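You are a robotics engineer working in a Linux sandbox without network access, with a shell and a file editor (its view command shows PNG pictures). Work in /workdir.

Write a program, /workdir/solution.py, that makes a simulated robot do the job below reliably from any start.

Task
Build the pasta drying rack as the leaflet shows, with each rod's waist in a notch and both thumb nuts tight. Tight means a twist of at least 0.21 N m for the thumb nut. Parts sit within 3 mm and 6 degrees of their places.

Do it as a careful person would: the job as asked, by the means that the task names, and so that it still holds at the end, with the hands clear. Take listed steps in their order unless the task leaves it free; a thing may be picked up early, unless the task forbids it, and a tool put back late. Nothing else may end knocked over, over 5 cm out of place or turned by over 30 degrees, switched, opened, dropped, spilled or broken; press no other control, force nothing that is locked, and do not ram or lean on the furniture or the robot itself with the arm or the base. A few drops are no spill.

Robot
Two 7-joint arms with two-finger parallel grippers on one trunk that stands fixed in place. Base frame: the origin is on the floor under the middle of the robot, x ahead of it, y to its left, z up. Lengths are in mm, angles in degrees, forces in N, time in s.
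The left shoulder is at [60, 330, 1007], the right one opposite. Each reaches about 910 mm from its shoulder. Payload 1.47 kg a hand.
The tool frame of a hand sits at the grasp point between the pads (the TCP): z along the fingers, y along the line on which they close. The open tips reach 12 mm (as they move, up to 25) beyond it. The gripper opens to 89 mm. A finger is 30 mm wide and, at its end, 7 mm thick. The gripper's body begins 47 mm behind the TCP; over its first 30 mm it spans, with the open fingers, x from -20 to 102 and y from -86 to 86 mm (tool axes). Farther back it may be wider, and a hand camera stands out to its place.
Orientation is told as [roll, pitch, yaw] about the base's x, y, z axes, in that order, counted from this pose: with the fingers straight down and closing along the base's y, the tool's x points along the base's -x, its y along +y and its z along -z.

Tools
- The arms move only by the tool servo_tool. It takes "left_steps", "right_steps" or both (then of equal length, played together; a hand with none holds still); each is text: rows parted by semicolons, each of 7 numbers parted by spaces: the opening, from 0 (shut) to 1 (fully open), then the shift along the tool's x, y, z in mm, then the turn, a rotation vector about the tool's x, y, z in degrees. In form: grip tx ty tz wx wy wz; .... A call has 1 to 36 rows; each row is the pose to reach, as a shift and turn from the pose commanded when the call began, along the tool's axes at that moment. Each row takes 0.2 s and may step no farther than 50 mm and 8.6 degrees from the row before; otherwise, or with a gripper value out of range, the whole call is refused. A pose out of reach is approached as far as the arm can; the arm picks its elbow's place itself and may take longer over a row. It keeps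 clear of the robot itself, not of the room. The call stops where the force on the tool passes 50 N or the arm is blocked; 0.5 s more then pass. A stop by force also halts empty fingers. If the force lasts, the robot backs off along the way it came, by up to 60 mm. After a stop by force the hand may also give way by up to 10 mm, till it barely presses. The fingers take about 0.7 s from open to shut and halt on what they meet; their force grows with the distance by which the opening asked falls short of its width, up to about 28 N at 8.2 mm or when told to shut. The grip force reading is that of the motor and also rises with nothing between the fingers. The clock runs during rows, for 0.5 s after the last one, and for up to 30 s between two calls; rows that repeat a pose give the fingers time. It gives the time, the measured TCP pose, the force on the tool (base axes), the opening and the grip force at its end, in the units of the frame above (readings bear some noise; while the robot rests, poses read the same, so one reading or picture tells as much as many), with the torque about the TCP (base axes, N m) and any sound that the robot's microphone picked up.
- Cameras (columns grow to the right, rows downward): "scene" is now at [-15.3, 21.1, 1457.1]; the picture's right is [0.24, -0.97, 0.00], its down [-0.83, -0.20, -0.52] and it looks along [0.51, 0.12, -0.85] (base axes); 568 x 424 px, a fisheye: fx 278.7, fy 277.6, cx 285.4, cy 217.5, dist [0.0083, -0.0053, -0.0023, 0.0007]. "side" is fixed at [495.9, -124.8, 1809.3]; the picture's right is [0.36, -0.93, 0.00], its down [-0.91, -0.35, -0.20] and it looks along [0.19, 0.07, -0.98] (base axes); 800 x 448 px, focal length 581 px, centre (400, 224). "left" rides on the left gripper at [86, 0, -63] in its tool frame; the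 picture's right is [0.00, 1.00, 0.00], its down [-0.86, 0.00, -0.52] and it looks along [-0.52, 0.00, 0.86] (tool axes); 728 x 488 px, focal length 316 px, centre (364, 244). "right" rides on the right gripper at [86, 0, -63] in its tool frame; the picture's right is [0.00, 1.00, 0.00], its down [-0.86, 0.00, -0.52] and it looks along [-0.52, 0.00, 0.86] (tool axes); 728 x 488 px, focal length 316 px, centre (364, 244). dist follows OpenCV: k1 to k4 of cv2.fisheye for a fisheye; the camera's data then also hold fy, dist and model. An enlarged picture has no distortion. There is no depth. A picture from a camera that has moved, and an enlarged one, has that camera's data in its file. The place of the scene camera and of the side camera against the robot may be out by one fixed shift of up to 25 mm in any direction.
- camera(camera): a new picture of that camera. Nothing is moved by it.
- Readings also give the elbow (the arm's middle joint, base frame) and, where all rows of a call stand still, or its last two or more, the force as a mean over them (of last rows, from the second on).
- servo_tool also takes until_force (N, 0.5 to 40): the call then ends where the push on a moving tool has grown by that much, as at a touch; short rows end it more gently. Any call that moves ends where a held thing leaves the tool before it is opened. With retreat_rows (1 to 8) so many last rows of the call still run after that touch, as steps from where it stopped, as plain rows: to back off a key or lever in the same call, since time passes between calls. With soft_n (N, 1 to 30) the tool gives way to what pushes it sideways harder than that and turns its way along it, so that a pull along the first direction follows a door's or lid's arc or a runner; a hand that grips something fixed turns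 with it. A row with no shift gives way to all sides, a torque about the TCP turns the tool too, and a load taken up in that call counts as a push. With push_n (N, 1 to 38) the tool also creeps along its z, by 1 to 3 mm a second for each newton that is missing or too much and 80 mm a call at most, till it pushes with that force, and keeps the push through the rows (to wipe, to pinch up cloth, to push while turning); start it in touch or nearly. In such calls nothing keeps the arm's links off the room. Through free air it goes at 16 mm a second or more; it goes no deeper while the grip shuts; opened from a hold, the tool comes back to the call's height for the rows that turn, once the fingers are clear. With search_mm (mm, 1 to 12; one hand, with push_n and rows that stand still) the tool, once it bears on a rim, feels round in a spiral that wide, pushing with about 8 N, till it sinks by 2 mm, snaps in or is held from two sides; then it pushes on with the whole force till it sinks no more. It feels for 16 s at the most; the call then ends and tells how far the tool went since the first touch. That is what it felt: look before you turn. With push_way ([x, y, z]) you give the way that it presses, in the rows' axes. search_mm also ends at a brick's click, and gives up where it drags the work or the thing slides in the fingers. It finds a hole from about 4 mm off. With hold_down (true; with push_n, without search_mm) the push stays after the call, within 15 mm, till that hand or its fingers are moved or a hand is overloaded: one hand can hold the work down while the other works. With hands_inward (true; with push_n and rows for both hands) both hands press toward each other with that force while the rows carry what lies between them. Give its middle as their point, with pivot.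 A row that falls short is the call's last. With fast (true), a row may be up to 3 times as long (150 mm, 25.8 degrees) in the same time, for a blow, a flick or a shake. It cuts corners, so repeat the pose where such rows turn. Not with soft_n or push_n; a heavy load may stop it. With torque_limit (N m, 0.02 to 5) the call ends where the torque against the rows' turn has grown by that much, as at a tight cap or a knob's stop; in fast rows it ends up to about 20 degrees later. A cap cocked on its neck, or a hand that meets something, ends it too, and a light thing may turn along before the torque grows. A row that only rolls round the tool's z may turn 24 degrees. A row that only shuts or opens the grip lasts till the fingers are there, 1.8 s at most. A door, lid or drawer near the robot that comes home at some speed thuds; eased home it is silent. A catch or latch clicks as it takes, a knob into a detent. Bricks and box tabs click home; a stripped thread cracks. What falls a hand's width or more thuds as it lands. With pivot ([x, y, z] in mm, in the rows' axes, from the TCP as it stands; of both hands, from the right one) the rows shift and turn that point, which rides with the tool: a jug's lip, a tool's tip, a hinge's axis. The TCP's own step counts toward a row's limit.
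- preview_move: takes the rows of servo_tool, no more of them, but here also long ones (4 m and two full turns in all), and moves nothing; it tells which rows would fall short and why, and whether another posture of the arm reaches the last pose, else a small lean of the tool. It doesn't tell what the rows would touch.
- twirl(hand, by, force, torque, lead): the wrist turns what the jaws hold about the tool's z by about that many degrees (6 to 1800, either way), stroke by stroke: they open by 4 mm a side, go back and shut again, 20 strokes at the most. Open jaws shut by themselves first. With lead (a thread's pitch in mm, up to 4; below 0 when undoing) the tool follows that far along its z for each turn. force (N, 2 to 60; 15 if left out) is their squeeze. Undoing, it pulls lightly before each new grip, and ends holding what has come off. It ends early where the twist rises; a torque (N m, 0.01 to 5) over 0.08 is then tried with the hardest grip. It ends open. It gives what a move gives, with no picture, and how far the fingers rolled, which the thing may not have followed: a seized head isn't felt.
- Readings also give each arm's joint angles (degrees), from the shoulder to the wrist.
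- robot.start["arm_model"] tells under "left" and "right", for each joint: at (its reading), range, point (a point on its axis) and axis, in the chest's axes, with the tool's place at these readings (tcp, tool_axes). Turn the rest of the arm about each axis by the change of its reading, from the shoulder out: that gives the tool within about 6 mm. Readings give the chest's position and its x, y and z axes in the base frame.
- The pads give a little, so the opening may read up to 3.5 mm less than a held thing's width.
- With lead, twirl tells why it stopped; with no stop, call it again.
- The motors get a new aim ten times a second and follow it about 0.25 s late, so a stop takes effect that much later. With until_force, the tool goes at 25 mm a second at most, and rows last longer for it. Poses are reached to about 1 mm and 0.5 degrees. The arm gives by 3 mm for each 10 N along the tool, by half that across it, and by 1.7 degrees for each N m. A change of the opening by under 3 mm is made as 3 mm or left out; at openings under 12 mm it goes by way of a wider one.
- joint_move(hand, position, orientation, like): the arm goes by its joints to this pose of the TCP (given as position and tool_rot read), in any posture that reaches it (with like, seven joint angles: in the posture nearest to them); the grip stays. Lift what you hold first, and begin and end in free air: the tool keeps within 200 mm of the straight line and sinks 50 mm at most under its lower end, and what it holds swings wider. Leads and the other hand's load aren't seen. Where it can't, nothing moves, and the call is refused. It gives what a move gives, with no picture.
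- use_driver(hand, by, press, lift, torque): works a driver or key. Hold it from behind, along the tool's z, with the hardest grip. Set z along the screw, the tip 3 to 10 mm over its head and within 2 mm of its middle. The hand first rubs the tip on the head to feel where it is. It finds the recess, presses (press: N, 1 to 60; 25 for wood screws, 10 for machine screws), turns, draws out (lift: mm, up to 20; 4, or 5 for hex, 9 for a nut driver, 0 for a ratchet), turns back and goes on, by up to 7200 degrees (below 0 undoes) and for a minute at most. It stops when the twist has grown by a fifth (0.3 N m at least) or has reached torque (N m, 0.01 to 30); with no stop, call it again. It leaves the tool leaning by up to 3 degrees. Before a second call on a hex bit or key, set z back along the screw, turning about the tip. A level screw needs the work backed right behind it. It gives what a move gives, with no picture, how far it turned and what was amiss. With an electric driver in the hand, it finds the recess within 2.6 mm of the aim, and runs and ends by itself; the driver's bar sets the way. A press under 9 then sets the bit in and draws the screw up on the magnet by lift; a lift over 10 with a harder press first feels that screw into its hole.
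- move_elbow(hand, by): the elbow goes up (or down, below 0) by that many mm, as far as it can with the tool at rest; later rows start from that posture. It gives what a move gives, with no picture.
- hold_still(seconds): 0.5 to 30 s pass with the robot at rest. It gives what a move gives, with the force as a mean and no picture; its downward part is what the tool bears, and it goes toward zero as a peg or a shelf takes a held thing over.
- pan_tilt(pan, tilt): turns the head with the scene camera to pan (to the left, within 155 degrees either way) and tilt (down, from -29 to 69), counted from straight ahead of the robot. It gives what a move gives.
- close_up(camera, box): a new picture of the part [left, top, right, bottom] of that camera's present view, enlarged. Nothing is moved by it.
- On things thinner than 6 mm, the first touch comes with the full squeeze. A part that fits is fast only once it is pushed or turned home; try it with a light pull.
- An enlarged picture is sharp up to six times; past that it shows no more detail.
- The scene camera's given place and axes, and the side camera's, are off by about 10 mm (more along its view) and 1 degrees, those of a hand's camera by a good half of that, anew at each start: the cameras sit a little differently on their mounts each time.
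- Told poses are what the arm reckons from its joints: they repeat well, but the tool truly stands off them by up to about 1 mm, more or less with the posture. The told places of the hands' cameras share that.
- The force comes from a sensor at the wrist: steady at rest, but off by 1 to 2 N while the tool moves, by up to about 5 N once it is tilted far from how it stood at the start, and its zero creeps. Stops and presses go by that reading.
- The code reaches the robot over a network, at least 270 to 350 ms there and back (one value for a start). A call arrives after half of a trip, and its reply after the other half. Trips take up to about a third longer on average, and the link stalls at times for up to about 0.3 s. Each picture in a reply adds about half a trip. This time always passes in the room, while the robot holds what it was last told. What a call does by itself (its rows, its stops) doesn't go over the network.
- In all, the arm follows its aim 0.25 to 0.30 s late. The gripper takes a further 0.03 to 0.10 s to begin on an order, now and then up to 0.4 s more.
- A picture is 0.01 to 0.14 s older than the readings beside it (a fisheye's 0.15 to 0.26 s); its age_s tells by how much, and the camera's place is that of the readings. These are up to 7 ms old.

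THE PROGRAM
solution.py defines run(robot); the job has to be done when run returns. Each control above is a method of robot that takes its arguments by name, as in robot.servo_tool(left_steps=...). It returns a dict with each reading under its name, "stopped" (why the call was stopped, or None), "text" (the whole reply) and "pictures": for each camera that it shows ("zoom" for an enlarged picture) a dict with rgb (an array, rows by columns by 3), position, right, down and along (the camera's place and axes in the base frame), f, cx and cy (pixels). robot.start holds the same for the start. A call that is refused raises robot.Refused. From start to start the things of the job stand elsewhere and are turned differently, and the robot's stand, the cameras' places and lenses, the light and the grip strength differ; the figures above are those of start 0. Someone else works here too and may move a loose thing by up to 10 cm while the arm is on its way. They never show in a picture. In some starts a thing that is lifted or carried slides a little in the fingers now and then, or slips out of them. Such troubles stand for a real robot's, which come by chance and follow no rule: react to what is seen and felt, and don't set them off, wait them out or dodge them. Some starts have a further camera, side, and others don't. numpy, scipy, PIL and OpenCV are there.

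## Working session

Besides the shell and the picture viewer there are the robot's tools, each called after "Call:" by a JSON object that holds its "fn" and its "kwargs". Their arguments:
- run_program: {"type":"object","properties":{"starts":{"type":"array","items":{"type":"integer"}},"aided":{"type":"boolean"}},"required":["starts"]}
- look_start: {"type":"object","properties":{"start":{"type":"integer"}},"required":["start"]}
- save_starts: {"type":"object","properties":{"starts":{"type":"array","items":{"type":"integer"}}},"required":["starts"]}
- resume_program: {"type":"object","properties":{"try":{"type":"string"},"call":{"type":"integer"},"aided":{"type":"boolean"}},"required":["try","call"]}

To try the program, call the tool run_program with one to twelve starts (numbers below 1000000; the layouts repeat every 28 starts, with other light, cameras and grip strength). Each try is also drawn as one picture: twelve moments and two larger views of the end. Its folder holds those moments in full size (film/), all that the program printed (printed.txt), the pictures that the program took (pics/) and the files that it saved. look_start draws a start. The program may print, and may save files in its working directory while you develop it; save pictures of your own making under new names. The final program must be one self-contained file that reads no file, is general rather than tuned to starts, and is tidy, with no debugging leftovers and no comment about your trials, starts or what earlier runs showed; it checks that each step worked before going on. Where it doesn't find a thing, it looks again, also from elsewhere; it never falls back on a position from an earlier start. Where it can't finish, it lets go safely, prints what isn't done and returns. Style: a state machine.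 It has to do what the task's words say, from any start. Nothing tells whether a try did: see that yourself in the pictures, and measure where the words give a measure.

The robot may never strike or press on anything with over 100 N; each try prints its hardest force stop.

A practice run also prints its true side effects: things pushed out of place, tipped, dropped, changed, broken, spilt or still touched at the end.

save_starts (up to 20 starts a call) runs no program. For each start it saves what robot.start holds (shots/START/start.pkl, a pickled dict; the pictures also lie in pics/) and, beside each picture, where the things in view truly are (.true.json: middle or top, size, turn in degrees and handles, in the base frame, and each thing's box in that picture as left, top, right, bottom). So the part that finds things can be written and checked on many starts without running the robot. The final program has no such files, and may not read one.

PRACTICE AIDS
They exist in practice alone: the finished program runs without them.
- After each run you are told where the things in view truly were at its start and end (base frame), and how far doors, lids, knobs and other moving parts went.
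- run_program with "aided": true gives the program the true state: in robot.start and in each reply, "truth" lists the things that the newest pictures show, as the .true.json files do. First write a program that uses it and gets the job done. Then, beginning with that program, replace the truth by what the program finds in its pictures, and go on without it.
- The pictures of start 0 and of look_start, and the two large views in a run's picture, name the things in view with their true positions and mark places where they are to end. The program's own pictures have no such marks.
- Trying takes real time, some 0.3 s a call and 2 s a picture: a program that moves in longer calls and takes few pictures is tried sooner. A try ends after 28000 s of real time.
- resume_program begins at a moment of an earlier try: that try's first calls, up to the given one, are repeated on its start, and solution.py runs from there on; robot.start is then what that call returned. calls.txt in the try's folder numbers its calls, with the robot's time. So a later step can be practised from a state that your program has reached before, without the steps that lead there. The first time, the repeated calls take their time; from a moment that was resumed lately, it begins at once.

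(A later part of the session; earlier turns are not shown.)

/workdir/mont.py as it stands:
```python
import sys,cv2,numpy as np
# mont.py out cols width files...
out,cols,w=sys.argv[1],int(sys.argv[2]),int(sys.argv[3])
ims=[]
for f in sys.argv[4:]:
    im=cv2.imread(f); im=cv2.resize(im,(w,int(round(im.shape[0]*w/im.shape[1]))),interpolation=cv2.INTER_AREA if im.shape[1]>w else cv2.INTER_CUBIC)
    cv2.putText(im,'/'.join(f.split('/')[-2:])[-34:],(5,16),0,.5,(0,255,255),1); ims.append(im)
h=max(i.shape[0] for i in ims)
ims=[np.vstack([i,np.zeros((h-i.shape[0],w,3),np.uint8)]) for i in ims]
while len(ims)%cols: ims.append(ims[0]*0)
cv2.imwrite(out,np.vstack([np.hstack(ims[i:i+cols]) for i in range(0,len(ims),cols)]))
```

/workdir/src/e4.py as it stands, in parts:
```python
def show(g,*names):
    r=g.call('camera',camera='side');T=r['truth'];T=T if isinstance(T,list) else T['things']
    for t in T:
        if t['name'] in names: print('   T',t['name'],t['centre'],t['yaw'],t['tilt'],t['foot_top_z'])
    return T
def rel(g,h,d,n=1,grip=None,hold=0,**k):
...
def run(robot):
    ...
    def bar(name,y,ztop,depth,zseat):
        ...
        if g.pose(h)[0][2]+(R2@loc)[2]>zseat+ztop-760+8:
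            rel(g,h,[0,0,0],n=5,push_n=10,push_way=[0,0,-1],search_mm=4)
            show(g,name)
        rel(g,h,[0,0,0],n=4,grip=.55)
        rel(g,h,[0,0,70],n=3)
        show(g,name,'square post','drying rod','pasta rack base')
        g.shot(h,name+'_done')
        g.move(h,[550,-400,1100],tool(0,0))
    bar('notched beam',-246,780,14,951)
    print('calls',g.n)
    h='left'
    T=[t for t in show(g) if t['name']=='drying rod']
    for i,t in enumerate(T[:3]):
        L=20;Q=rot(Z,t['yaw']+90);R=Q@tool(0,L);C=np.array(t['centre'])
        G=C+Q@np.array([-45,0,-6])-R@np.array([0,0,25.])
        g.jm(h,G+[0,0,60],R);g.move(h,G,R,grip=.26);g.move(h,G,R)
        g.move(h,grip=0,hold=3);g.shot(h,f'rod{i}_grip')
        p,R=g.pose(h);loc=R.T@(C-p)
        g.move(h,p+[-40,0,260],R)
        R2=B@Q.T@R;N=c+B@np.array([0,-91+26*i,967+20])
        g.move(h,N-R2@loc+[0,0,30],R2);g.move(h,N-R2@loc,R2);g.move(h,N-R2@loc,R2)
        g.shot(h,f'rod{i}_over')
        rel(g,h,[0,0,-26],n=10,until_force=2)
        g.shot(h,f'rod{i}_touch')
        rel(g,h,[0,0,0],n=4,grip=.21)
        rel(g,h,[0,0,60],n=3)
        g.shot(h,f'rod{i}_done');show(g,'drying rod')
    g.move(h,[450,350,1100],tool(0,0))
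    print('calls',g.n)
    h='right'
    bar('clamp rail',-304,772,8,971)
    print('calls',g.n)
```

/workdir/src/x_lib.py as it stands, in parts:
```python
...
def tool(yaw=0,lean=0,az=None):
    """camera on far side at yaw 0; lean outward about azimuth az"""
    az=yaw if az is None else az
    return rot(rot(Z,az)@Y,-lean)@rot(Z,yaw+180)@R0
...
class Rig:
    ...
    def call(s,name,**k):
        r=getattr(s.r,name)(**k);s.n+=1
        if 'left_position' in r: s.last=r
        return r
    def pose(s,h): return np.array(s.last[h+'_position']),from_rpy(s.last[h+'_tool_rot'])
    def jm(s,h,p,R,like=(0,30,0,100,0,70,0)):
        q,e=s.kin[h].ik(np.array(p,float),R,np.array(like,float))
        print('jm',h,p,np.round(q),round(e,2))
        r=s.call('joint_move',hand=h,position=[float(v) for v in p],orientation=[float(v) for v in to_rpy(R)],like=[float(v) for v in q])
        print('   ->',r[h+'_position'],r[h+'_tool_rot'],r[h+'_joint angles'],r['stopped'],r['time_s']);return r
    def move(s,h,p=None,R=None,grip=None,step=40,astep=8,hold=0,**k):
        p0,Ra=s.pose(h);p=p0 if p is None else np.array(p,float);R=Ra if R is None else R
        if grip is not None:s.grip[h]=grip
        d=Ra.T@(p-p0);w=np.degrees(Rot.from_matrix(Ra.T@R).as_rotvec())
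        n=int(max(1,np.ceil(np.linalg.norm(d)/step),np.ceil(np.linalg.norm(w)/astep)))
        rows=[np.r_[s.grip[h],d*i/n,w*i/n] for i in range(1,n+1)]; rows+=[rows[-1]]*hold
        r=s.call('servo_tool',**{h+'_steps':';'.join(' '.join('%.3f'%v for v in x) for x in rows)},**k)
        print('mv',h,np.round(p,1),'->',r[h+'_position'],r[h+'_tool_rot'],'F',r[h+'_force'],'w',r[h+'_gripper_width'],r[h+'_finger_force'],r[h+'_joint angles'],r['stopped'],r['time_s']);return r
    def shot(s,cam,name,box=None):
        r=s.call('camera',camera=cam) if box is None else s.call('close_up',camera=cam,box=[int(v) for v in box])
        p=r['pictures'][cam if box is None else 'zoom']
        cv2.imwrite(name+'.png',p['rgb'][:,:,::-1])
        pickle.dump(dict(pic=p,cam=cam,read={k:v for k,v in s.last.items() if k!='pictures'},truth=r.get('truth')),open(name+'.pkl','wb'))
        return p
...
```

Call:
{"fn": "resume_program", "kwargs": {"try": "007_start0", "call": 40, "aided": true}}

```text
start 0: the program ran to its end; ended at 226 s after 88 calls; force stops 3, the hardest at 67 N; side effects: rack rail on the floor; picture: runs/008_start0/film.png
truly, at the start (base frame, mm): pasta rack base middle [762.0, -49.0, 754.0], turned -91.0 degrees; square post middle [707.0, -358.0, 771.0], turned -90.0 degrees; square post middle [707.0, -408.0, 771.0], turned -90.0 degrees; notched beam middle [705.0, -246.0, 770.0], turned 0.0 degrees; clamp rail middle [705.0, -304.0, 766.0], turned 0.0 degrees; drying rod middle [675.0, 369.0, 768.0], turned -82.0 degrees; drying rod middle [679.0, 338.0, 768.0], turned -82.0 degrees; drying rod middle [683.0, 308.0, 768.0], turned -82.0 degrees; drying rod middle [688.0, 277.0, 768.0], turned -82.0 degrees; drying rod middle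 [692.0, 246.0, 768.0], turned -82.0 degrees; drying rod middle [696.0, 215.0, 768.0], turned -82.0 degrees; drying rod middle [700.0, 185.0, 768.0], turned -82.0 degrees; drying rod middle [704.0, 154.0, 768.0], turned -82.0 degrees; thumb nut middle [696.0, -493.0, 753.0], turned -1.0 degrees; thumb nut middle [776.0, -511.0, 748.0], turned 28.0 degrees; rack rod board middle [690.0, 261.0, 754.0], turned -82.0 degrees
truly, at the end (base frame, mm): pasta rack base middle [662.0, -4.0, 754.0], turned -69.0 degrees; square post middle [619.0, 106.0, 868.0], turned 21.0 degrees; square post middle [705.0, -114.0, 868.0], turned 21.0 degrees; notched beam middle [662.0, -4.0, 961.0], turned 112.0 degrees; clamp rail middle [419.0, 428.0, 6.0], turned 49.0 degrees; drying rod middle [597.0, -157.0, 766.0], turned -78.0 degrees; drying rod middle [678.0, 367.0, 768.0], turned -84.0 degrees; drying rod middle [681.0, 338.0, 768.0], turned -84.0 degrees; drying rod middle [645.0, -211.0, 746.0], turned -89.0 degrees; drying rod middle [688.0, 275.0, 768.0], turned -84.0 degrees; drying rod middle [691.0, 245.0, 768.0], turned -84.0 degrees; drying rod middle [694.0, 214.0, 768.0], turned -84.0 degrees; drying rod middle [697.0, 184.0, 768.0], turned -84.0 degrees; thumb nut middle [696.0, -493.0, 753.0], turned -1.0 degrees; thumb nut middle [776.0, -511.0, 748.0], turned 28.0 degrees; rack frame board middle [705.0, -350.0, 750.0], turned -90.0 degrees
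mv right [ 730.  -304.3  790.7] -> [729.9, -304.3, 790.6] [0.0, 10.0, 179.8] F [0.2, 0.0, -0.1] w 26.0 28.5 [2.4, 43.8, -0.1, 86.4, -0.6, 39.8, 2.9] None 205.7
mv right [ 689.9 -304.3 1040.6] -> [689.0, -303.4, 1040.5] [0.0, 10.0, 179.8] F [-0.1, 0.0, -0.4] w 26.0 27.6 [2.6, 22.5, 0.0, 78.1, -0.5, 69.3, 2.9] None 208.5
   T clamp rail [664.0, -304.0, 1016.0] 0.0 0 [1010.0, 1022.0]
mv right [ 623.5  -25.6 1033.6] -> [623.6, -26.5, 1033.0] [0.3, 10.0, -90.5] F [-0.2, 0.1, -0.7] w 26.0 27.6 [11.8, 31.9, 20.6, 66.1, -2.2, 78.5, -60.1] None 212.2
mv right [ 623.5  -25.6 1033.6] -> [622.5, -25.3, 1033.8] [-0.2, 10.1, -90.7] F [-0.3, 0.0, -0.6] w 26.0 27.4 [11.9, 32.3, 20.7, 65.2, -2.0, 79.3, -59.9] None 213.2
   T clamp rail [622.0, -50.0, 1009.0] 89.0 0 [1003.0, 1015.0]
rel right {'until_force': 5} -> [623.9, -24.9, 1001.2] [0.1, 10.5, -90.6] F [-0.5, -0.3, 2.8] [0.13, -0.06, 0.0] w 26.0 27.4 None 217.4
       ["right joints allow a turn about the tool's z of: [250.0, -130.0]", 'stops so far: 3, the hardest at 67 N']
   T clamp rail [623.0, -49.0, 976.0] 89.0 1 [969.0, 984.0]
rel right {} -> [623.6, -25.9, 998.3] [0.0, 10.0, -90.6] F [0.0, 0.4, -0.5] [-0.06, 0.0, 0.01] w 49.3 0.1 None 220.1
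       ["right joints allow a turn about the tool's z of: [250.0, -130.0]", 'heard: thud, thud, thud', 'stops so far: 3, the hardest at 67 N']
rel right {} -> [623.3, -25.5, 1068.6] [0.0, 10.0, -90.7] F [0.1, 0.2, -0.3] [-0.03, 0.01, 0.0] w 49.3 0.0 None 221.7
       ["right joints allow a turn about the tool's z of: [240.0, -120.0]", 'heard: thud', 'stops so far: 3, the hardest at 67 N']
   T pasta rack base [662.0, -4.0, 754.0] -69.0 0 [740.0, 768.0]
   T square post [619.0, 106.0, 868.0] 21.0 0 [746.0, 991.0]
   T square post [705.0, -114.0, 868.0] 21.0 0 [746.0, 991.0]
   T clamp rail [419.0, 428.0, 6.0] 49.0 0 [0.0, 12.0]
   T drying rod [597.0, -157.0, 766.0] -78.0 117 [737.0, 795.0]
   T drying rod [678.0, 367.0, 768.0] -84.0 0 [762.0, 774.0]
   T drying rod [681.0, 338.0, 768.0] -84.0 0 [762.0, 774.0]
   T drying rod [645.0, -211.0, 746.0] -89.0 32 [738.0, 754.0]
   T drying rod [688.0, 275.0, 768.0] -84.0 0 [762.0, 774.0]
   T drying rod [691.0, 245.0, 768.0] -84.0 0 [762.0, 774.0]
   T drying rod [694.0, 214.0, 768.0] -84.0 0 [762.0, 774.0]
   T drying rod [697.0, 184.0, 768.0] -84.0 0 [762.0, 774.0]
mv right [ 550. -400. 1100.] -> [549.4, -399.8, 1100.3] [-0.1, 0.1, -179.8] F [0.1, 0.4, -0.1] w 49.3 0.2 [-8.1, 3.5, -0.1, 91.0, 0.1, 85.4, -8.3] None 225.9
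calls 88
```

```bash
cd /workdir/runs/008_start0 && grep -v -e "joints allow" -e "T drying rod \[6[789]" -e "T drying rod \[70" printed.txt | head -48 | cut -c1-210 && python3 ../../mont.py ../../v/a.png 3 500 "notched beam_over.png" "notched beam_touch.png" "notched beam_done.png" rod0_grip.png rod0_over.png rod0_touch.png
```

```text
jm right [ 730.65879556 -246.          852.62019383] [ 7. 40.  1. 82. -2. 48.  9.] 0.0
   -> [730.9, -246.4, 852.3] [0.0, 9.8, -179.9] [7.0, 39.8, 0.5, 82.2, -2.2, 48.3, 8.6] None 99.2
mv right [ 730.7 -246.   792.6] -> [730.8, -245.9, 792.7] [0.1, 9.9, -179.9] F [0.2, 0.4, 0.1] w 49.3 0.1 [7.2, 44.8, 0.4, 84.1, -2.4, 41.3, 8.9] None 100.5
mv right [ 730.7 -246.   792.6] -> [730.5, -245.8, 793.2] [0.1, 10.4, 179.7] F [0.2, -0.1, 0.0] w 49.3 0.0 [7.4, 44.5, 0.1, 84.8, -2.5, 40.4, 9.6] None 101.5
mv right [ 730.5 -245.8  793.2] -> [730.4, -245.9, 792.9] [0.1, 10.5, 179.7] F [0.7, 0.0, -0.1] w 30.1 27.9 [7.4, 44.5, 0.1, 84.9, -2.5, 40.3, 9.6] None 103.6
mv right [ 690.4 -245.9 1042.9] -> [690.5, -246.3, 1042.5] [0.1, 10.4, 179.7] F [-0.3, -0.1, -1.0] w 30.1 28.1 [7.7, 23.9, 0.5, 75.9, -2.0, 70.0, 9.0] None 106.3
   T notched beam [665.0, -247.0, 1020.0] 0.0 0 [1010.0, 1030.0]
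mv right [ 623.1  -25.1 1035.9] -> [623.4, -26.3, 1037.0] [0.2, 10.8, -90.7] F [0.2, -0.3, -1.3] w 30.1 28.5 [11.6, 31.6, 20.5, 66.0, -1.3, 78.5, -60.3] None 110.0
mv right [ 623.1  -25.1 1035.9] -> [623.3, -24.9, 1036.0] [0.1, 10.4, -90.8] F [0.1, -0.1, -0.9] w 30.1 27.1 [12.1, 32.0, 20.4, 65.3, -1.8, 79.0, -59.9] None 111.0
   T notched beam [623.0, -50.0, 1013.0] 90.0 0 [1003.0, 1023.0]
rel right {'until_force': 5} -> [623.3, -24.1, 984.1] [0.2, 10.4, -90.8] F [-0.6, -0.3, 3.7] [-0.08, 0.02, 0.0] w 30.1 27.4 None 115.2
   T notched beam [623.0, -50.0, 961.0] 90.0 0 [951.0, 971.0]
rel right {} -> [623.2, -24.3, 984.1] [0.1, 10.4, -90.8] F [-0.1, 0.2, -0.3] [-0.05, -0.03, -0.01] w 48.4 0.1 None 118.3
rel right {} -> [622.6, -24.7, 1051.0] [0.1, 10.4, -90.8] F [0.3, -0.2, -0.4] [0.02, 0.04, 0.01] w 48.4 0.1 None 119.9
   T pasta rack base [623.0, -50.0, 754.0] -91.0 0 [740.0, 768.0]
   T square post [624.0, 67.0, 868.0] 0.0 0 [746.0, 991.0]
   T square post [622.0, -169.0, 868.0] 0.0 0 [746.0, 991.0]
   T notched beam [623.0, -50.0, 961.0] 90.0 0 [951.0, 971.0]
mv right [ 550. -400. 1100.] -> [551.4, -399.1, 1100.3] [-0.3, -0.1, 179.9] F [0.2, 0.2, -0.2] w 48.4 0.0 [-7.9, 4.1, -0.2, 90.2, 0.3, 85.8, -8.1] None 124.0
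calls 19
jm left [621.97064624 361.54721036 845.49231552] [ -2.  17.  -1. 125.  -4.  18.   9.] 0.0
   -> [621.6, 362.1, 845.5] [0.0, 19.7, -172.0] [-2.1, 16.7, -1.1, 124.8, -4.0, 18.9, 8.5] None 126.6
mv left [622.  361.5 785.5] -> [622.9, 361.0, 786.1] [0.3, 20.4, -171.9] F [-0.2, 0.0, -0.8] w 22.9 0.0 [-1.6, 24.8, -1.8, 125.7, -4.6, 9.2, 9.4] None 127.9
mv left [622.  361.5 785.5] -> [621.4, 361.2, 784.7] [-0.4, 20.0, -172.2] F [0.3, -1.2, -1.1] w 22.9 0.0 [-0.4, 24.9, -2.9, 125.6, -5.4, 9.7, 10.2] None 128.9
mv left [621.4 361.2 784.7] -> [621.6, 362.2, 784.6] [-0.4, 20.0, -172.2] F [0.0, -1.1, -1.1] w 11.5 27.7 [-0.6, 24.9, -2.8, 125.5, -5.3, 9.8, 10.0] None 130.7
mv left [ 581.6  362.2 1044.6] -> [581.5, 361.7, 1045.1] [-0.4, 19.9, -172.2] F [0.1, -0.9, -1.3] w 11.5 27.3 [-0.9, -6.2, -1.8, 117.6, -3.1, 48.9, 6.7] None 133.4
mv left [ 568.4 -140.3 1033.6] -> [569.6, -139.8, 1033.4] [-0.2, 20.1, 179.5] F [0.0, -0.7, -1.7] w 11.5 27.2 [35.6, 35.9, 19.3, 62.4, -28.1, 71.6, 56.0] None 137.0
mv left [ 568.4 -140.3 1003.6] -> [568.3, -140.7, 1005.2] [-0.5, 19.9, 179.3] F [0.1, -0.7, -2.0] w 11.5 28.1 [35.2, 35.8, 19.0, 67.1, -28.5, 67.6, 57.5] None 138.9
mv left [ 568.4 -140.3 1003.6] -> [568.2, -139.8, 1003.5] [-0.4, 20.0, 179.3] F [0.2, -0.7, -1.2] w 11.5 28.4 [35.0, 35.6, 19.0, 67.8, -28.5, 67.2, 57.5] None 140.7
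rel left {'until_force': 2} -> [568.2, -140.2, 990.9] [-0.4, 19.9, 179.3] F [0.3, -1.4, -1.4] [0.16, -0.04, 0.05] w 11.5 27.9 stopped in row 7 (left hand): the force on the tool changed by as much as was asked;
rel left {} -> [568.1, -140.3, 990.9] [-0.4, 20.0, 179.3] F [0.1, -0.9, -1.5] [0.14, -0.06, 0.05] w 18.3 0.1 None 145.7
rel left {} -> [568.2, -140.0, 1051.1] [-0.4, 20.0, 179.3] F [0.1, -0.7, -1.1] [0.1, -0.04, 0.04] w 18.3 0.0 None 147.3
   T drying rod [622.0, -145.0, 966.0] -91.0 30 [958.0, 974.0]
jm left [625.97064624 330.54721036 845.49231552] [  1.  17.  -1. 124.  -8.  19.  15.] 0.0
   -> [643.9, -16.2, 1000.8] [2.5, 21.2, 176.2] [23.0, 26.4, 12.7, 83.4, -17.5, 52.0, 37.6] stopped (left hand): the force on the tool passed its limit at 59 N (the readings are from after the stop); the comman
mv left [626.  330.5 785.5] -> [646.8, 99.0, 969.9] [4.7, 23.9, -179.0] F [4.3, -2.7, -0.1] w 23.2 0.4 [13.1, 15.7, 10.3, 105.5, -13.1, 35.9, 31.5] stopped in row 6 (left hand): the force on the tool passed its
mv left [626.  330.5 785.5] -> [649.3, 197.6, 927.6] [6.5, 22.8, -175.1] F [1.4, 2.3, -1.1] w 22.9 0.1 [3.3, 14.0, 9.8, 115.3, -5.8, 27.4, 20.5] stopped in row 5 (left hand): the force on the tool passed its li
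mv left [649.3 197.6 927.6] -> [649.2, 193.7, 929.2] [5.9, 23.6, -175.5] F [0.5, -0.9, -1.4] w 0.0 22.7 [4.2, 13.8, 9.4, 115.6, -7.5, 26.7, 22.0] None 155.7
mv left [ 609.2  193.7 1189.2] -> [608.6, 193.6, 1187.5] [5.9, 23.6, -175.5] F [0.2, -0.8, -1.5] w 0.0 22.8 [4.0, 0.1, 10.7, 89.2, -2.1, 66.5, 18.3] None 159.3
mv left [ 571.6 -253.8 1178.2] -> [581.2, -129.2, 1180.0] [6.1, 23.8, 178.5] F [-0.4, -0.8, -1.3] w 0.0 22.6 [42.4, 46.3, 14.7, 21.1, -24.2, 91.9, 42.5] None 162.2
mv left [ 571.6 -253.8 1148.2] -> [580.4, -131.8, 1180.4] [6.2, 23.9, 178.1] F [-0.2, -0.7, -1.3] w 0.0 22.7 [42.4, 45.7, 14.6, 22.2, -23.8, 91.2, 42.5] None 164.1
mv left [ 571.6 -253.8 1148.2] -> [579.0, -133.7, 1179.3] [6.2, 23.8, 178.1] F [-0.1, -0.8, -1.4] w 0.0 22.4 [42.6, 45.8, 14.7, 22.2, -24.0, 91.2, 42.7] None 165.2
rel left {'until_force': 2} -> [578.5, -134.0, 1152.8] [6.1, 23.8, 178.1] F [0.2, -0.5, -1.3] [0.06, -0.04, 0.03] w 0.0 22.7 None 168.5
rel left {} -> [578.6, -134.0, 1152.9] [6.2, 23.8, 178.1] F [0.1, -0.7, -1.4] [0.08, -0.05, 0.04] w 18.9 0.1 None 171.0
rel left {} -> [578.3, -133.3, 1182.8] [6.5, 24.0, 178.3] F [0.5, -0.8, -1.5] [0.09, -0.01, 0.03] w 18.9 0.1 None 172.2
jm left [629.97064624 300.54721036 845.49231552] [  4.  18.  -1. 123. -10.  20.  21.] 0.0
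   -> [629.7, 301.0, 845.3] [-0.2, 20.1, -172.3] [3.7, 18.0, -0.5, 122.9, -11.2, 19.7, 20.9] None 176.1
mv left [630.  300.5 785.5] -> [629.5, 300.1, 785.5] [0.3, 19.9, -171.6] F [-0.1, -0.7, -1.4] w 22.9 0.0 [5.1, 25.9, -2.5, 123.2, -12.7, 11.6, 23.5] None 177.4
```

View /workdir/v/a.png

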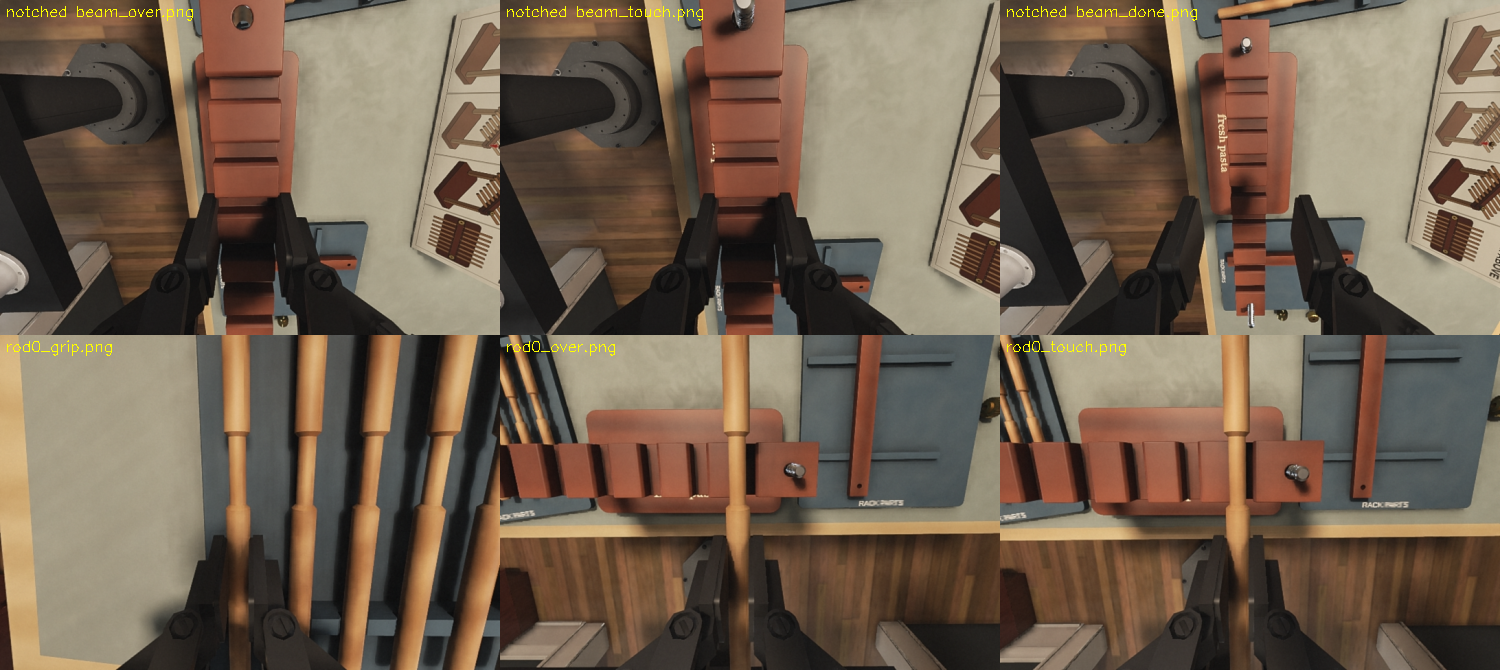

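```bash
cd /workdir
python3 - <<'E'
s=open('src/e4.py').read()
s=s.replace("    bar('notched beam',-246,780,14,951)\n","").replace("T[:3]","T").replace("-91+26*i","-94.5+27*i")
s=s.replace("g.jm(h,G+[0,0,60],R);g.move(h,G,R,grip=.26)","g.move(h,[G[0]-40,G[1],1060],R);g.move(h,G+[0,0,40],R,grip=.26);g.move(h,G,R,grip=.26)")
s=s.replace(";g.shot(h,f'rod{i}_grip')","").replace("        g.shot(h,f'rod{i}_over')\n","").replace("        g.shot(h,f'rod{i}_touch')\n","").replace("        g.shot(h,f'rod{i}_done');show(g,'drying rod')\n","")
s=s.replace("    g.move(h,[450,350,1100],tool(0,0))\n","    g.shot(h,'rods');g.move(h,[450,350,1100],tool(0,0));show(g,'drying rod')\n")
s+='''
    R=tool(-10,22);N=np.array([776,-511,748.])
    G=N+[0,0,-1]-R@np.array([-3,0,24.])
    g.move(h,G+[0,0,80],R,grip=.5);g.move(h,G+[0,0,20],R);g.move(h,G,R,until_force=5);g.move(h,grip=0,hold=3);g.shot(h,'nut_grip')
    p,R=g.pose(h);g.move(h,p+[0,0,50],R);g.move(h,p+[-150,-20,10],R);rel(g,h,[0,0,-14],n=7,until_force=3);rel(g,h,[0,0,0],n=3,grip=.45);rel(g,h,[0,0,60],n=2)
    t=[t for t in show(g,'thumb nut') if t['name']=='thumb nut' and t['centre'][0]<660][0]
    R=tool(0,0);G=np.array(t['centre'])+[0,0,21.]
    g.move(h,G+[0,0,30],R);g.move(h,G,R);g.move(h,G,R);g.shot(h,'nut_pre');g.move(h,grip=0,hold=3);g.shot(h,'nut_grip2')
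    p,R=g.pose(h);g.move(h,p+[0,0,280],R)
    S=c+B@np.array([0,-118,991+29+8.]);g.move(h,S+[0,0,20],R);g.move(h,S,R);g.move(h,S,R);g.shot(h,'nut_over');show(g,'thumb nut')
    rel(g,h,[0,0,-16],n=8,until_force=3);g.shot(h,'nut_touch');show(g,'thumb nut')
    print('calls',g.n)
    for i in range(4):
        r=g.call('twirl',hand=h,by=1440,force=15,torque=0.3,lead=1.0)
        print([l for l in r['text'].split('\\n') if not l.startswith(('left_','chest','head','right_joint','right_elbow'))])
        show(g,'thumb nut','pasta rack base')
        if r['stopped']:break
    g.shot(h,'nut_end');rel(g,h,[0,0,60],n=2);g.shot(h,'nut_end2')
'''
open('src/e5.py','w').write(s)
E
cat src/x_lib.py src/e5.py > solution.py; sed -n 55,62p runs/008_start0/calls.txt
```

```text
55 118.3 s servo_tool
56 119.9 s servo_tool
57 120.2 s camera
58 120.6 s camera
59 124.0 s servo_tool
60 124.3 s camera
61 126.6 s joint_move
62 127.9 s servo_tool
```

Call:
{"fn": "resume_program", "kwargs": {"try": "008_start0", "call": 59, "aided": true}}

```text
start 0: the program ran to its end; ended at 536 s after 154 calls; force stops 0; side effects: rack nut1 is still touched; picture: runs/009_start0/film.png
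truly, at the start (base frame, mm): pasta rack base middle [762.0, -49.0, 754.0], turned -91.0 degrees; square post middle [707.0, -358.0, 771.0], turned -90.0 degrees; square post middle [707.0, -408.0, 771.0], turned -90.0 degrees; notched beam middle [705.0, -246.0, 770.0], turned 0.0 degrees; clamp rail middle [705.0, -304.0, 766.0], turned 0.0 degrees; drying rod middle [675.0, 369.0, 768.0], turned -82.0 degrees; drying rod middle [679.0, 338.0, 768.0], turned -82.0 degrees; drying rod middle [683.0, 308.0, 768.0], turned -82.0 degrees; drying rod middle [688.0, 277.0, 768.0], turned -82.0 degrees; drying rod middle [692.0, 246.0, 768.0], turned -82.0 degrees; drying rod middle [696.0, 215.0, 768.0], turned -82.0 degrees; drying rod middle [700.0, 185.0, 768.0], turned -82.0 degrees; drying rod middle [704.0, 154.0, 768.0], turned -82.0 degrees; thumb nut middle [696.0, -493.0, 753.0], turned -1.0 degrees; thumb nut middle [776.0, -511.0, 748.0], turned 28.0 degrees; rack rod board middle [690.0, 261.0, 754.0], turned -82.0 degrees
truly, at the end (base frame, mm): pasta rack base middle [623.0, -50.0, 754.0], turned -90.0 degrees; square post middle [624.0, 67.0, 868.0], turned -1.0 degrees; square post middle [622.0, -170.0, 927.0], turned -2.0 degrees; notched beam middle [621.0, -51.0, 1019.0], turned 90.0 degrees; clamp rail middle [622.0, -51.0, 1035.0], turned 90.0 degrees; drying rod middle [621.0, -146.0, 1025.0], turned -89.0 degrees; drying rod middle [621.0, -119.0, 1024.0], turned -89.0 degrees; drying rod middle [621.0, -92.0, 1024.0], turned -89.0 degrees; drying rod middle [621.0, -65.0, 1024.0], turned -89.0 degrees; drying rod middle [621.0, -38.0, 1024.0], turned -88.0 degrees; drying rod middle [621.0, -11.0, 1024.0], turned -89.0 degrees; drying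 rod middle [621.0, 16.0, 1023.0], turned -88.0 degrees; drying rod middle [675.0, 96.0, 746.0], turned -91.0 degrees; thumb nut middle [696.0, -493.0, 753.0], turned -1.0 degrees; thumb nut middle [622.0, -169.0, 1050.0], turned 1.0 degrees; rack frame board middle [705.0, -350.0, 750.0], turned -90.0 degrees
3.0] -1.0 90 [735.0, 771.0]
   T thumb nut [621.0, -170.0, 1006.0] 22.0 0 [998.0, 1014.0]
rel right {'until_force': 3} -> [621.8, -168.4, 1018.2] [0.4, -0.3, -179.7] F [0.5, 0.5, 0.1] [0.07, 0.08, 0.0] w 26.0 27.8 stopped in row 7 (right hand): the force on the tool changed by as much as was asked; the commanded pose now lies on the row's line, as far along as the tool got 371.1
       ["right joints allow a turn about the tool's z of: [160.0, -200.0]", "stopped in row 7 (right hand): the force on the tool changed by as much as was asked; the commanded pose now lies on the row's line, as far along as the tool got"]
   T thumb nut [696.0, -493.0, 753.0] -1.0 90 [735.0, 771.0]
   T thumb nut [621.0, -169.0, 997.0] 22.0 0 [989.0, 1005.0]
calls 145
['time_s: 435.9', 'right_position: [622.4, -167.6, 1015.7]', 'right_tool_rot: [0.1, 0.4, 40.3]', 'right_force: [0.1, 0.2, -0.6]', 'right_mean force: [0.29, 0.22, -0.72]', 'right_ft_torque: [-0.04, 0.02, 0.0]', 'right_gripper_width: 39.1', 'right_finger_force: 0.2', 'fingers rolled: 1040.0', 'strokes: 7']
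   T pasta rack base [623.0, -50.0, 754.0] -91.0 0 [740.0, 768.0]
   T thumb nut [696.0, -493.0, 753.0] -1.0 90 [735.0, 771.0]
   T thumb nut [622.0, -168.0, 994.0] 63.0 0 [986.0, 1002.0]
['time_s: 497.2', 'right_position: [622.9, -167.4, 1013.9]', 'right_tool_rot: [0.1, 0.4, 39.8]', 'right_force: [0.2, 0.5, -0.4]', 'right_mean force: [0.25, 0.43, -0.22]', 'right_ft_torque: [-0.08, 0.03, 0.01]', 'right_gripper_width: 39.1', 'right_finger_force: 0.1', 'fingers rolled: 900.0', 'strokes: 6']
   T pasta rack base [623.0, -51.0, 754.0] -91.0 0 [740.0, 768.0]
   T thumb nut [696.0, -493.0, 753.0] -1.0 90 [735.0, 771.0]
   T thumb nut [622.0, -168.0, 992.0] -117.0 0 [983.0, 1000.0]
['time_s: 533.3', 'right_position: [622.1, -168.3, 1013.2]', 'right_tool_rot: [0.0, -0.6, -157.4]', 'right_force: [0.4, 0.1, -0.5]', 'right_mean force: [0.3, 0.12, -0.57]', 'right_ft_torque: [-0.03, 0.06, 0.01]', 'right_gripper_width: 39.1', 'right_finger_force: 0.1', 'fingers rolled: 251.0', 'strokes: 4', 'stopped: the twist at the wrist rose to the torque asked for']
   T pasta rack base [623.0, -50.0, 754.0] -90.0 0 [740.0, 768.0]
   T thumb nut [696.0, -493.0, 753.0] -1.0 90 [735.0, 771.0]
   T thumb nut [622.0, -169.0, 991.0] 1.0 0 [983.0, 999.0]
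rel right {} -> [622.0, -168.2, 1073.1] [0.4, -0.9, -157.3] F [0.2, 0.5, -4.8] [-0.39, 0.02, 0.0] w 26.0 28.0 None 535.5
       ["right joints allow a turn about the tool's z of: [190.0, -180.0]"]
```

```bash
cd /workdir/runs/009_start0 && grep -e "until_force" -e "T " -e heard printed.txt | grep -v "^  *\[.*commanded" | head -42 | cut -c1-170; grep -n -B14 -A3 "T drying" printed.txt | head -19 | cut -c1-200; python3 ../../mont.py ../../v/a.png 3 500 rods.png "clamp rail_over.png" "clamp rail_done.png" nut_pre.png nut_grip2.png nut_over.png nut_touch.png nut_end.png nut_grip.png
```

```text
rel left {'until_force': 2} -> [568.0, -144.6, 982.9] [0.0, 19.8, 179.4] F [0.2, -0.7, -0.4] [0.13, -0.04, 0.05] w 11.5 27.7 stopped in row 10 (left hand): the force on t
rel left {'until_force': 2} -> [569.0, -117.6, 983.9] [0.6, 20.5, -179.7] F [0.1, -0.8, -0.5] [0.13, -0.02, 0.05] w 11.5 28.1 stopped in row 10 (left hand): the force on 
rel left {'until_force': 2} -> [570.1, -90.5, 983.1] [-0.9, 19.9, 179.5] F [0.0, -0.6, -1.3] [0.08, -0.03, 0.02] w 12.1 27.9 stopped in row 9 (left hand): the force on th
rel left {'until_force': 2} -> [570.2, -64.0, 984.6] [0.1, 20.0, 179.5] F [-0.2, -0.5, 0.0] [0.07, -0.06, 0.02] w 11.5 27.7 stopped in row 10 (left hand): the force on th
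rel left {'until_force': 2} -> [570.2, -37.6, 983.4] [0.3, 19.6, 179.9] F [0.4, -0.1, -0.1] [0.08, -0.01, 0.02] w 11.5 27.8 stopped in row 10 (left hand): the force on th
rel left {'until_force': 2} -> [569.0, -10.8, 988.0] [-0.2, 20.1, 179.5] F [0.4, -0.3, -0.3] [0.08, 0.0, 0.04] w 11.5 28.6 stopped in row 8 (left hand): the force on the 
rel left {'until_force': 2} -> [571.5, 16.5, 983.8] [-0.6, 20.2, 179.5] F [-0.4, -0.4, -0.1] [0.1, -0.08, 0.03] w 11.5 27.0 stopped in row 10 (left hand): the force on th
rel left {'until_force': 2} -> [569.9, 44.0, 977.6] [0.2, 20.0, 179.4] F [0.1, -0.8, -0.7] [0.12, -0.01, 0.04] w 0.0 22.8 None 301.2
   T drying rod [622.0, -145.0, 966.0] -89.0 0 [960.0, 972.0]
   T drying rod [623.0, -119.0, 966.0] -89.0 0 [960.0, 972.0]
   T drying rod [623.0, -92.0, 966.0] -89.0 0 [960.0, 972.0]
   T drying rod [623.0, -64.0, 966.0] -90.0 0 [960.0, 972.0]
   T drying rod [623.0, -38.0, 966.0] -89.0 0 [960.0, 972.0]
   T drying rod [623.0, -11.0, 966.0] -89.0 0 [960.0, 972.0]
   T drying rod [624.0, 16.0, 966.0] -88.0 30 [958.0, 974.0]
   T drying rod [675.0, 96.0, 746.0] -91.0 57 [738.0, 754.0]
   T clamp rail [663.0, -304.0, 1016.0] 0.0 0 [1010.0, 1022.0]
   T clamp rail [622.0, -50.0, 1009.0] 89.0 0 [1002.0, 1016.0]
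rel right {'until_force': 5} -> [622.6, -23.5, 1000.7] [0.3, 10.1, -90.6] F [-0.1, 0.2, 3.2] [-0.23, 0.06, 0.0] w 26.0 27.9 None 327.7
   T clamp rail [623.0, -50.0, 977.0] 89.0 0 [971.0, 983.0]
   T pasta rack base [623.0, -50.0, 754.0] -91.0 0 [740.0, 768.0]
   T square post [625.0, 67.0, 868.0] -1.0 0 [746.0, 991.0]
   T square post [622.0, -169.0, 868.0] -1.0 0 [746.0, 991.0]
   T clamp rail [623.0, -50.0, 977.0] 89.0 0 [971.0, 983.0]
   T drying rod [622.0, -146.0, 966.0] -89.0 0 [960.0, 972.0]
   T drying rod [623.0, -119.0, 966.0] -89.0 0 [960.0, 972.0]
   T drying rod [623.0, -92.0, 966.0] -89.0 0 [960.0, 972.0]
   T drying rod [623.0, -65.0, 966.0] -90.0 0 [960.0, 972.0]
   T drying rod [624.0, -38.0, 966.0] -91.0 0 [960.0, 972.0]
   T drying rod [623.0, -11.0, 966.0] -89.0 0 [960.0, 972.0]
   T drying rod [624.0, 16.0, 966.0] -88.0 30 [958.0, 974.0]
   T drying rod [675.0, 96.0, 746.0] -91.0 57 [738.0, 754.0]
rel right {'until_force': 3} -> [619.6, -529.4, 770.1] [-0.1, 22.1, 169.9] F [-0.1, 0.1, -0.1] [-0.01, -0.02, 0.01] w 27.6 28.1 stopped in row 7 (right hand): the force o
   T thumb nut [696.0, -493.0, 753.0] -1.0 90 [735.0, 771.0]
   T thumb nut [626.0, -531.0, 748.0] 28.0 0 [740.0, 756.0]
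   T thumb nut [696.0, -493.0, 753.0] -1.0 90 [735.0, 771.0]
   T thumb nut [621.0, -170.0, 1006.0] 22.0 0 [998.0, 1014.0]
rel right {'until_force': 3} -> [621.8, -168.4, 1018.2] [0.4, -0.3, -179.7] F [0.5, 0.5, 0.1] [0.07, 0.08, 0.0] w 26.0 27.8 stopped in row 7 (right hand): the force on th
   T thumb nut [696.0, -493.0, 753.0] -1.0 90 [735.0, 771.0]
   T thumb nut [621.0, -169.0, 997.0] 22.0 0 [989.0, 1005.0]
   T pasta rack base [623.0, -50.0, 754.0] -91.0 0 [740.0, 768.0]
   T thumb nut [696.0, -493.0, 753.0] -1.0 90 [735.0, 771.0]
109-mv left [651.  146.5 785.5] -> [651.2, 147.3, 784.8] [-0.4, 19.8, -172.1] F [0.2, -0.7, -0.8] w 22.3 0.1 [17.0, 33.4, 1.1, 108.7, -25.7, 22.1, 48.3] None 289.6
110-mv left [651.  146.5 785.5] -> [650.3, 146.4, 785.2] [0.2, 20.0, -171.9] F [0.3, -0.5, -0.5] w 22.3 0.2 [16.8, 33.1, 1.2, 109.4, -25.7, 21.2, 48.5] None 290.6
111-mv left [650.3 146.4 785.2] -> [650.4, 146.3, 785.3] [0.3, 20.0, -171.9] F [0.4, -0.6, -0.6] w 11.5 27.8 [16.8, 33.1, 1.2, 109.3, -25.7, 21.2, 48.4] None 292.4
112-mv left [ 610.4  146.3 1045.3] -> [610.3, 145.7, 1044.9] [0.3, 20.0, -171.9] F [0.4, -0.5, -1.0] w 0.0 22.9 [14.2, 6.3, 7.8, 102.5, -12.9, 54.3, 35.9] stopped in row 7 (left hand): the held thing 
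113-mv left [ 569.7   44.3 1034.3] -> [569.4, 43.9, 1034.3] [0.3, 20.0, 179.6] F [0.6, -0.6, -0.7] w 0.0 22.6 [20.5, 7.8, 13.0, 102.4, -15.1, 53.7, 39.8] None 296.3
114-mv left [ 569.7   44.3 1004.3] -> [569.8, 44.8, 1005.2] [0.2, 20.1, 179.4] F [0.2, -0.3, -0.4] w 0.0 22.4 [20.4, 8.7, 12.7, 106.1, -16.2, 49.2, 41.0] None 297.4
115-mv left [ 569.7   44.3 1004.3] -> [569.5, 44.1, 1003.2] [0.2, 20.0, 179.4] F [-0.1, -0.3, -0.6] w 0.0 22.8 [20.5, 8.8, 12.7, 106.2, -16.3, 49.1, 41.1] None 298.4
116-rel left {'until_force': 2} -> [569.9, 44.0, 977.6] [0.2, 20.0, 179.4] F [0.1, -0.8, -0.7] [0.12, -0.01, 0.04] w 0.0 22.8 None 301.2
117-       ["left joints allow a turn about the tool's z of: [220.0, -130.0]"]
118-rel left {} -> [569.8, 44.0, 977.4] [0.2, 20.0, 180.0] F [0.0, -0.3, -0.6] [0.09, -0.02, 0.03] w 18.9 0.1 None 303.1
119-       ["left joints allow a turn about the tool's z of: [220.0, -130.0]"]
120-rel left {} -> [569.6, 44.3, 1037.2] [0.3, 20.0, 180.0] F [0.3, -0.7, -0.8] [0.11, 0.0, 0.03] w 18.9 0.0 None 304.6
121-       ["left joints allow a turn about the tool's z of: [220.0, -130.0]"]
122-mv left [ 450.  350. 1100.] -> [451.4, 350.8, 1100.3] [0.4, 0.2, 179.5] F [0.5, 0.1, -0.1] w 18.9 0.0 [5.0, -16.7, -6.9, 112.1, -1.6, 84.3, -1.9] None 307.6
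123:   T drying rod [622.0, -145.0, 966.0] -89.0 0 [960.0, 972.0]
124:   T drying rod [623.0, -119.0, 966.0] -89.0 0 [960.0, 972.0]
125:   T drying rod [623.0, -92.0, 966.0] -89.0 0 [960.0, 972.0]
126:   T drying rod [623.0, -64.0, 966.0] -90.0 0 [960.0, 972.0]
127:   T drying rod [623.0, -38.0, 966.0] -89.0 0 [960.0, 972.0]
```

View /workdir/v/a.png

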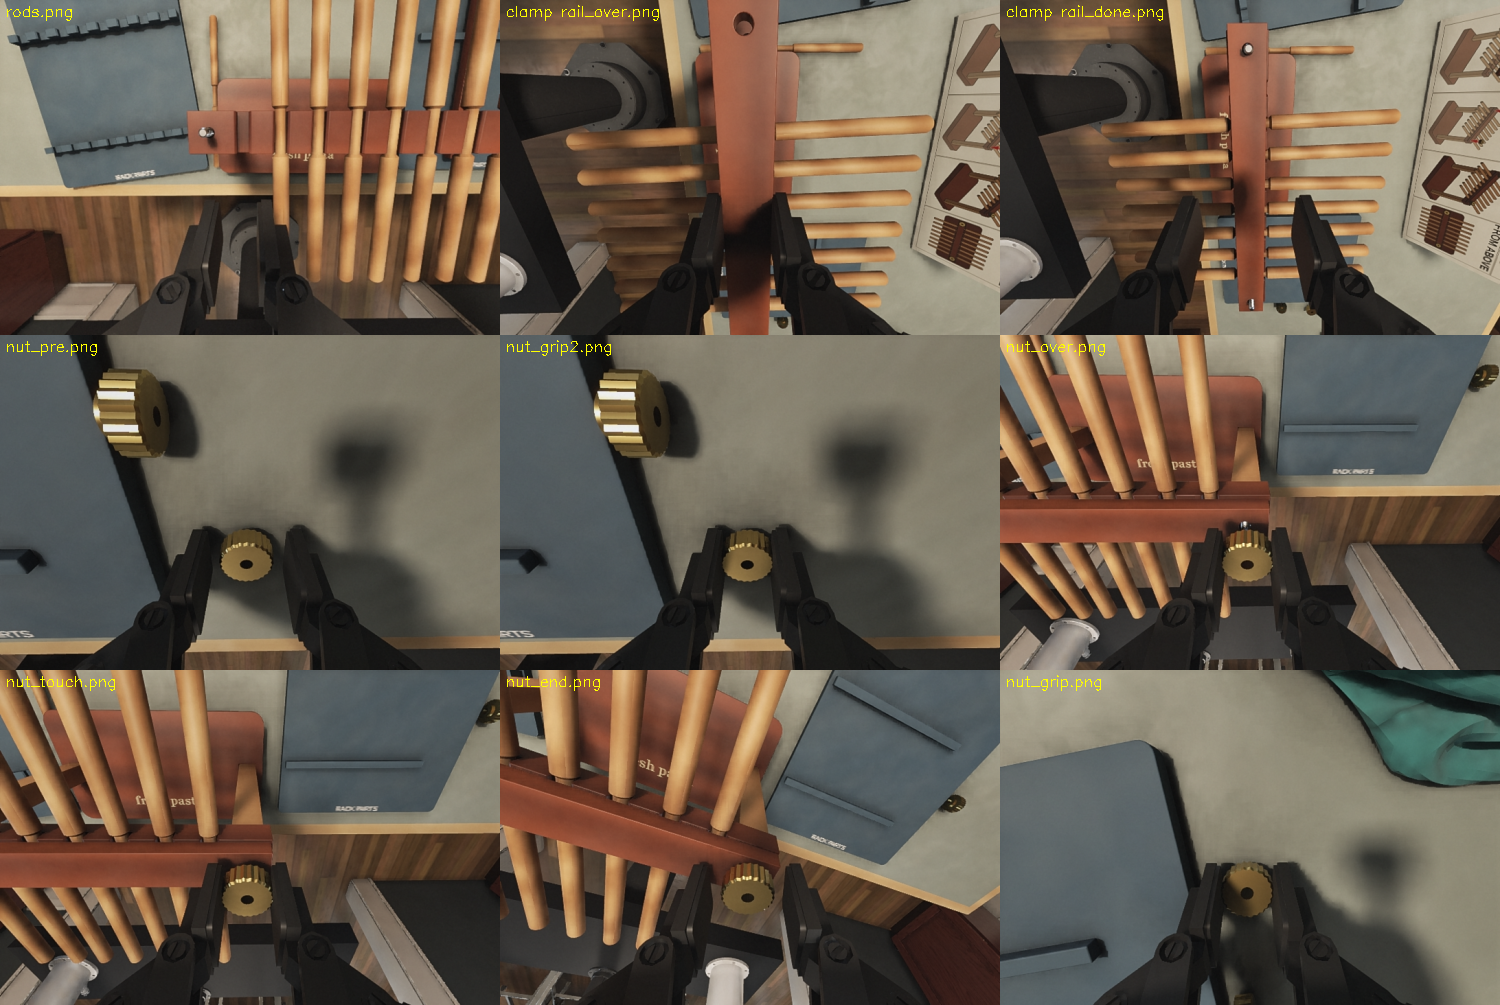

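```bash
cd /workdir
python3 - <<'E'
import pickle,cv2,numpy as np
ims=[]
for s in range(28):
    d=pickle.load(open(f'shots/{s}/start.pkl','rb'))
    im=d['pictures']['right']['rgb'][:,:,::-1].copy()
    im=cv2.resize(cv2.rotate(im,cv2.ROTATE_180),(364,244),interpolation=cv2.INTER_AREA)
    cv2.putText(im,str(s),(5,235),0,.6,(0,255,255),2);ims.append(im)
cv2.imwrite('v/a.png',np.vstack([np.hstack(ims[i:i+4]) for i in range(0,24,4)]))
print([ (pickle.load(open(f'shots/{s}/start.pkl','rb'))['pictures']['right']['f']) for s in range(28)])
E
```

```text
[315.9, 315.9, 315.9, 315.9, 315.9, 315.9, 315.9, 315.9, 315.9, 315.9, 315.9, 315.9, 315.9, 315.9, 315.9, 315.9, 315.9, 315.9, 315.9, 315.9, 315.9, 315.9, 315.9, 315.9, 315.9, 315.9, 315.9, 315.9]
```

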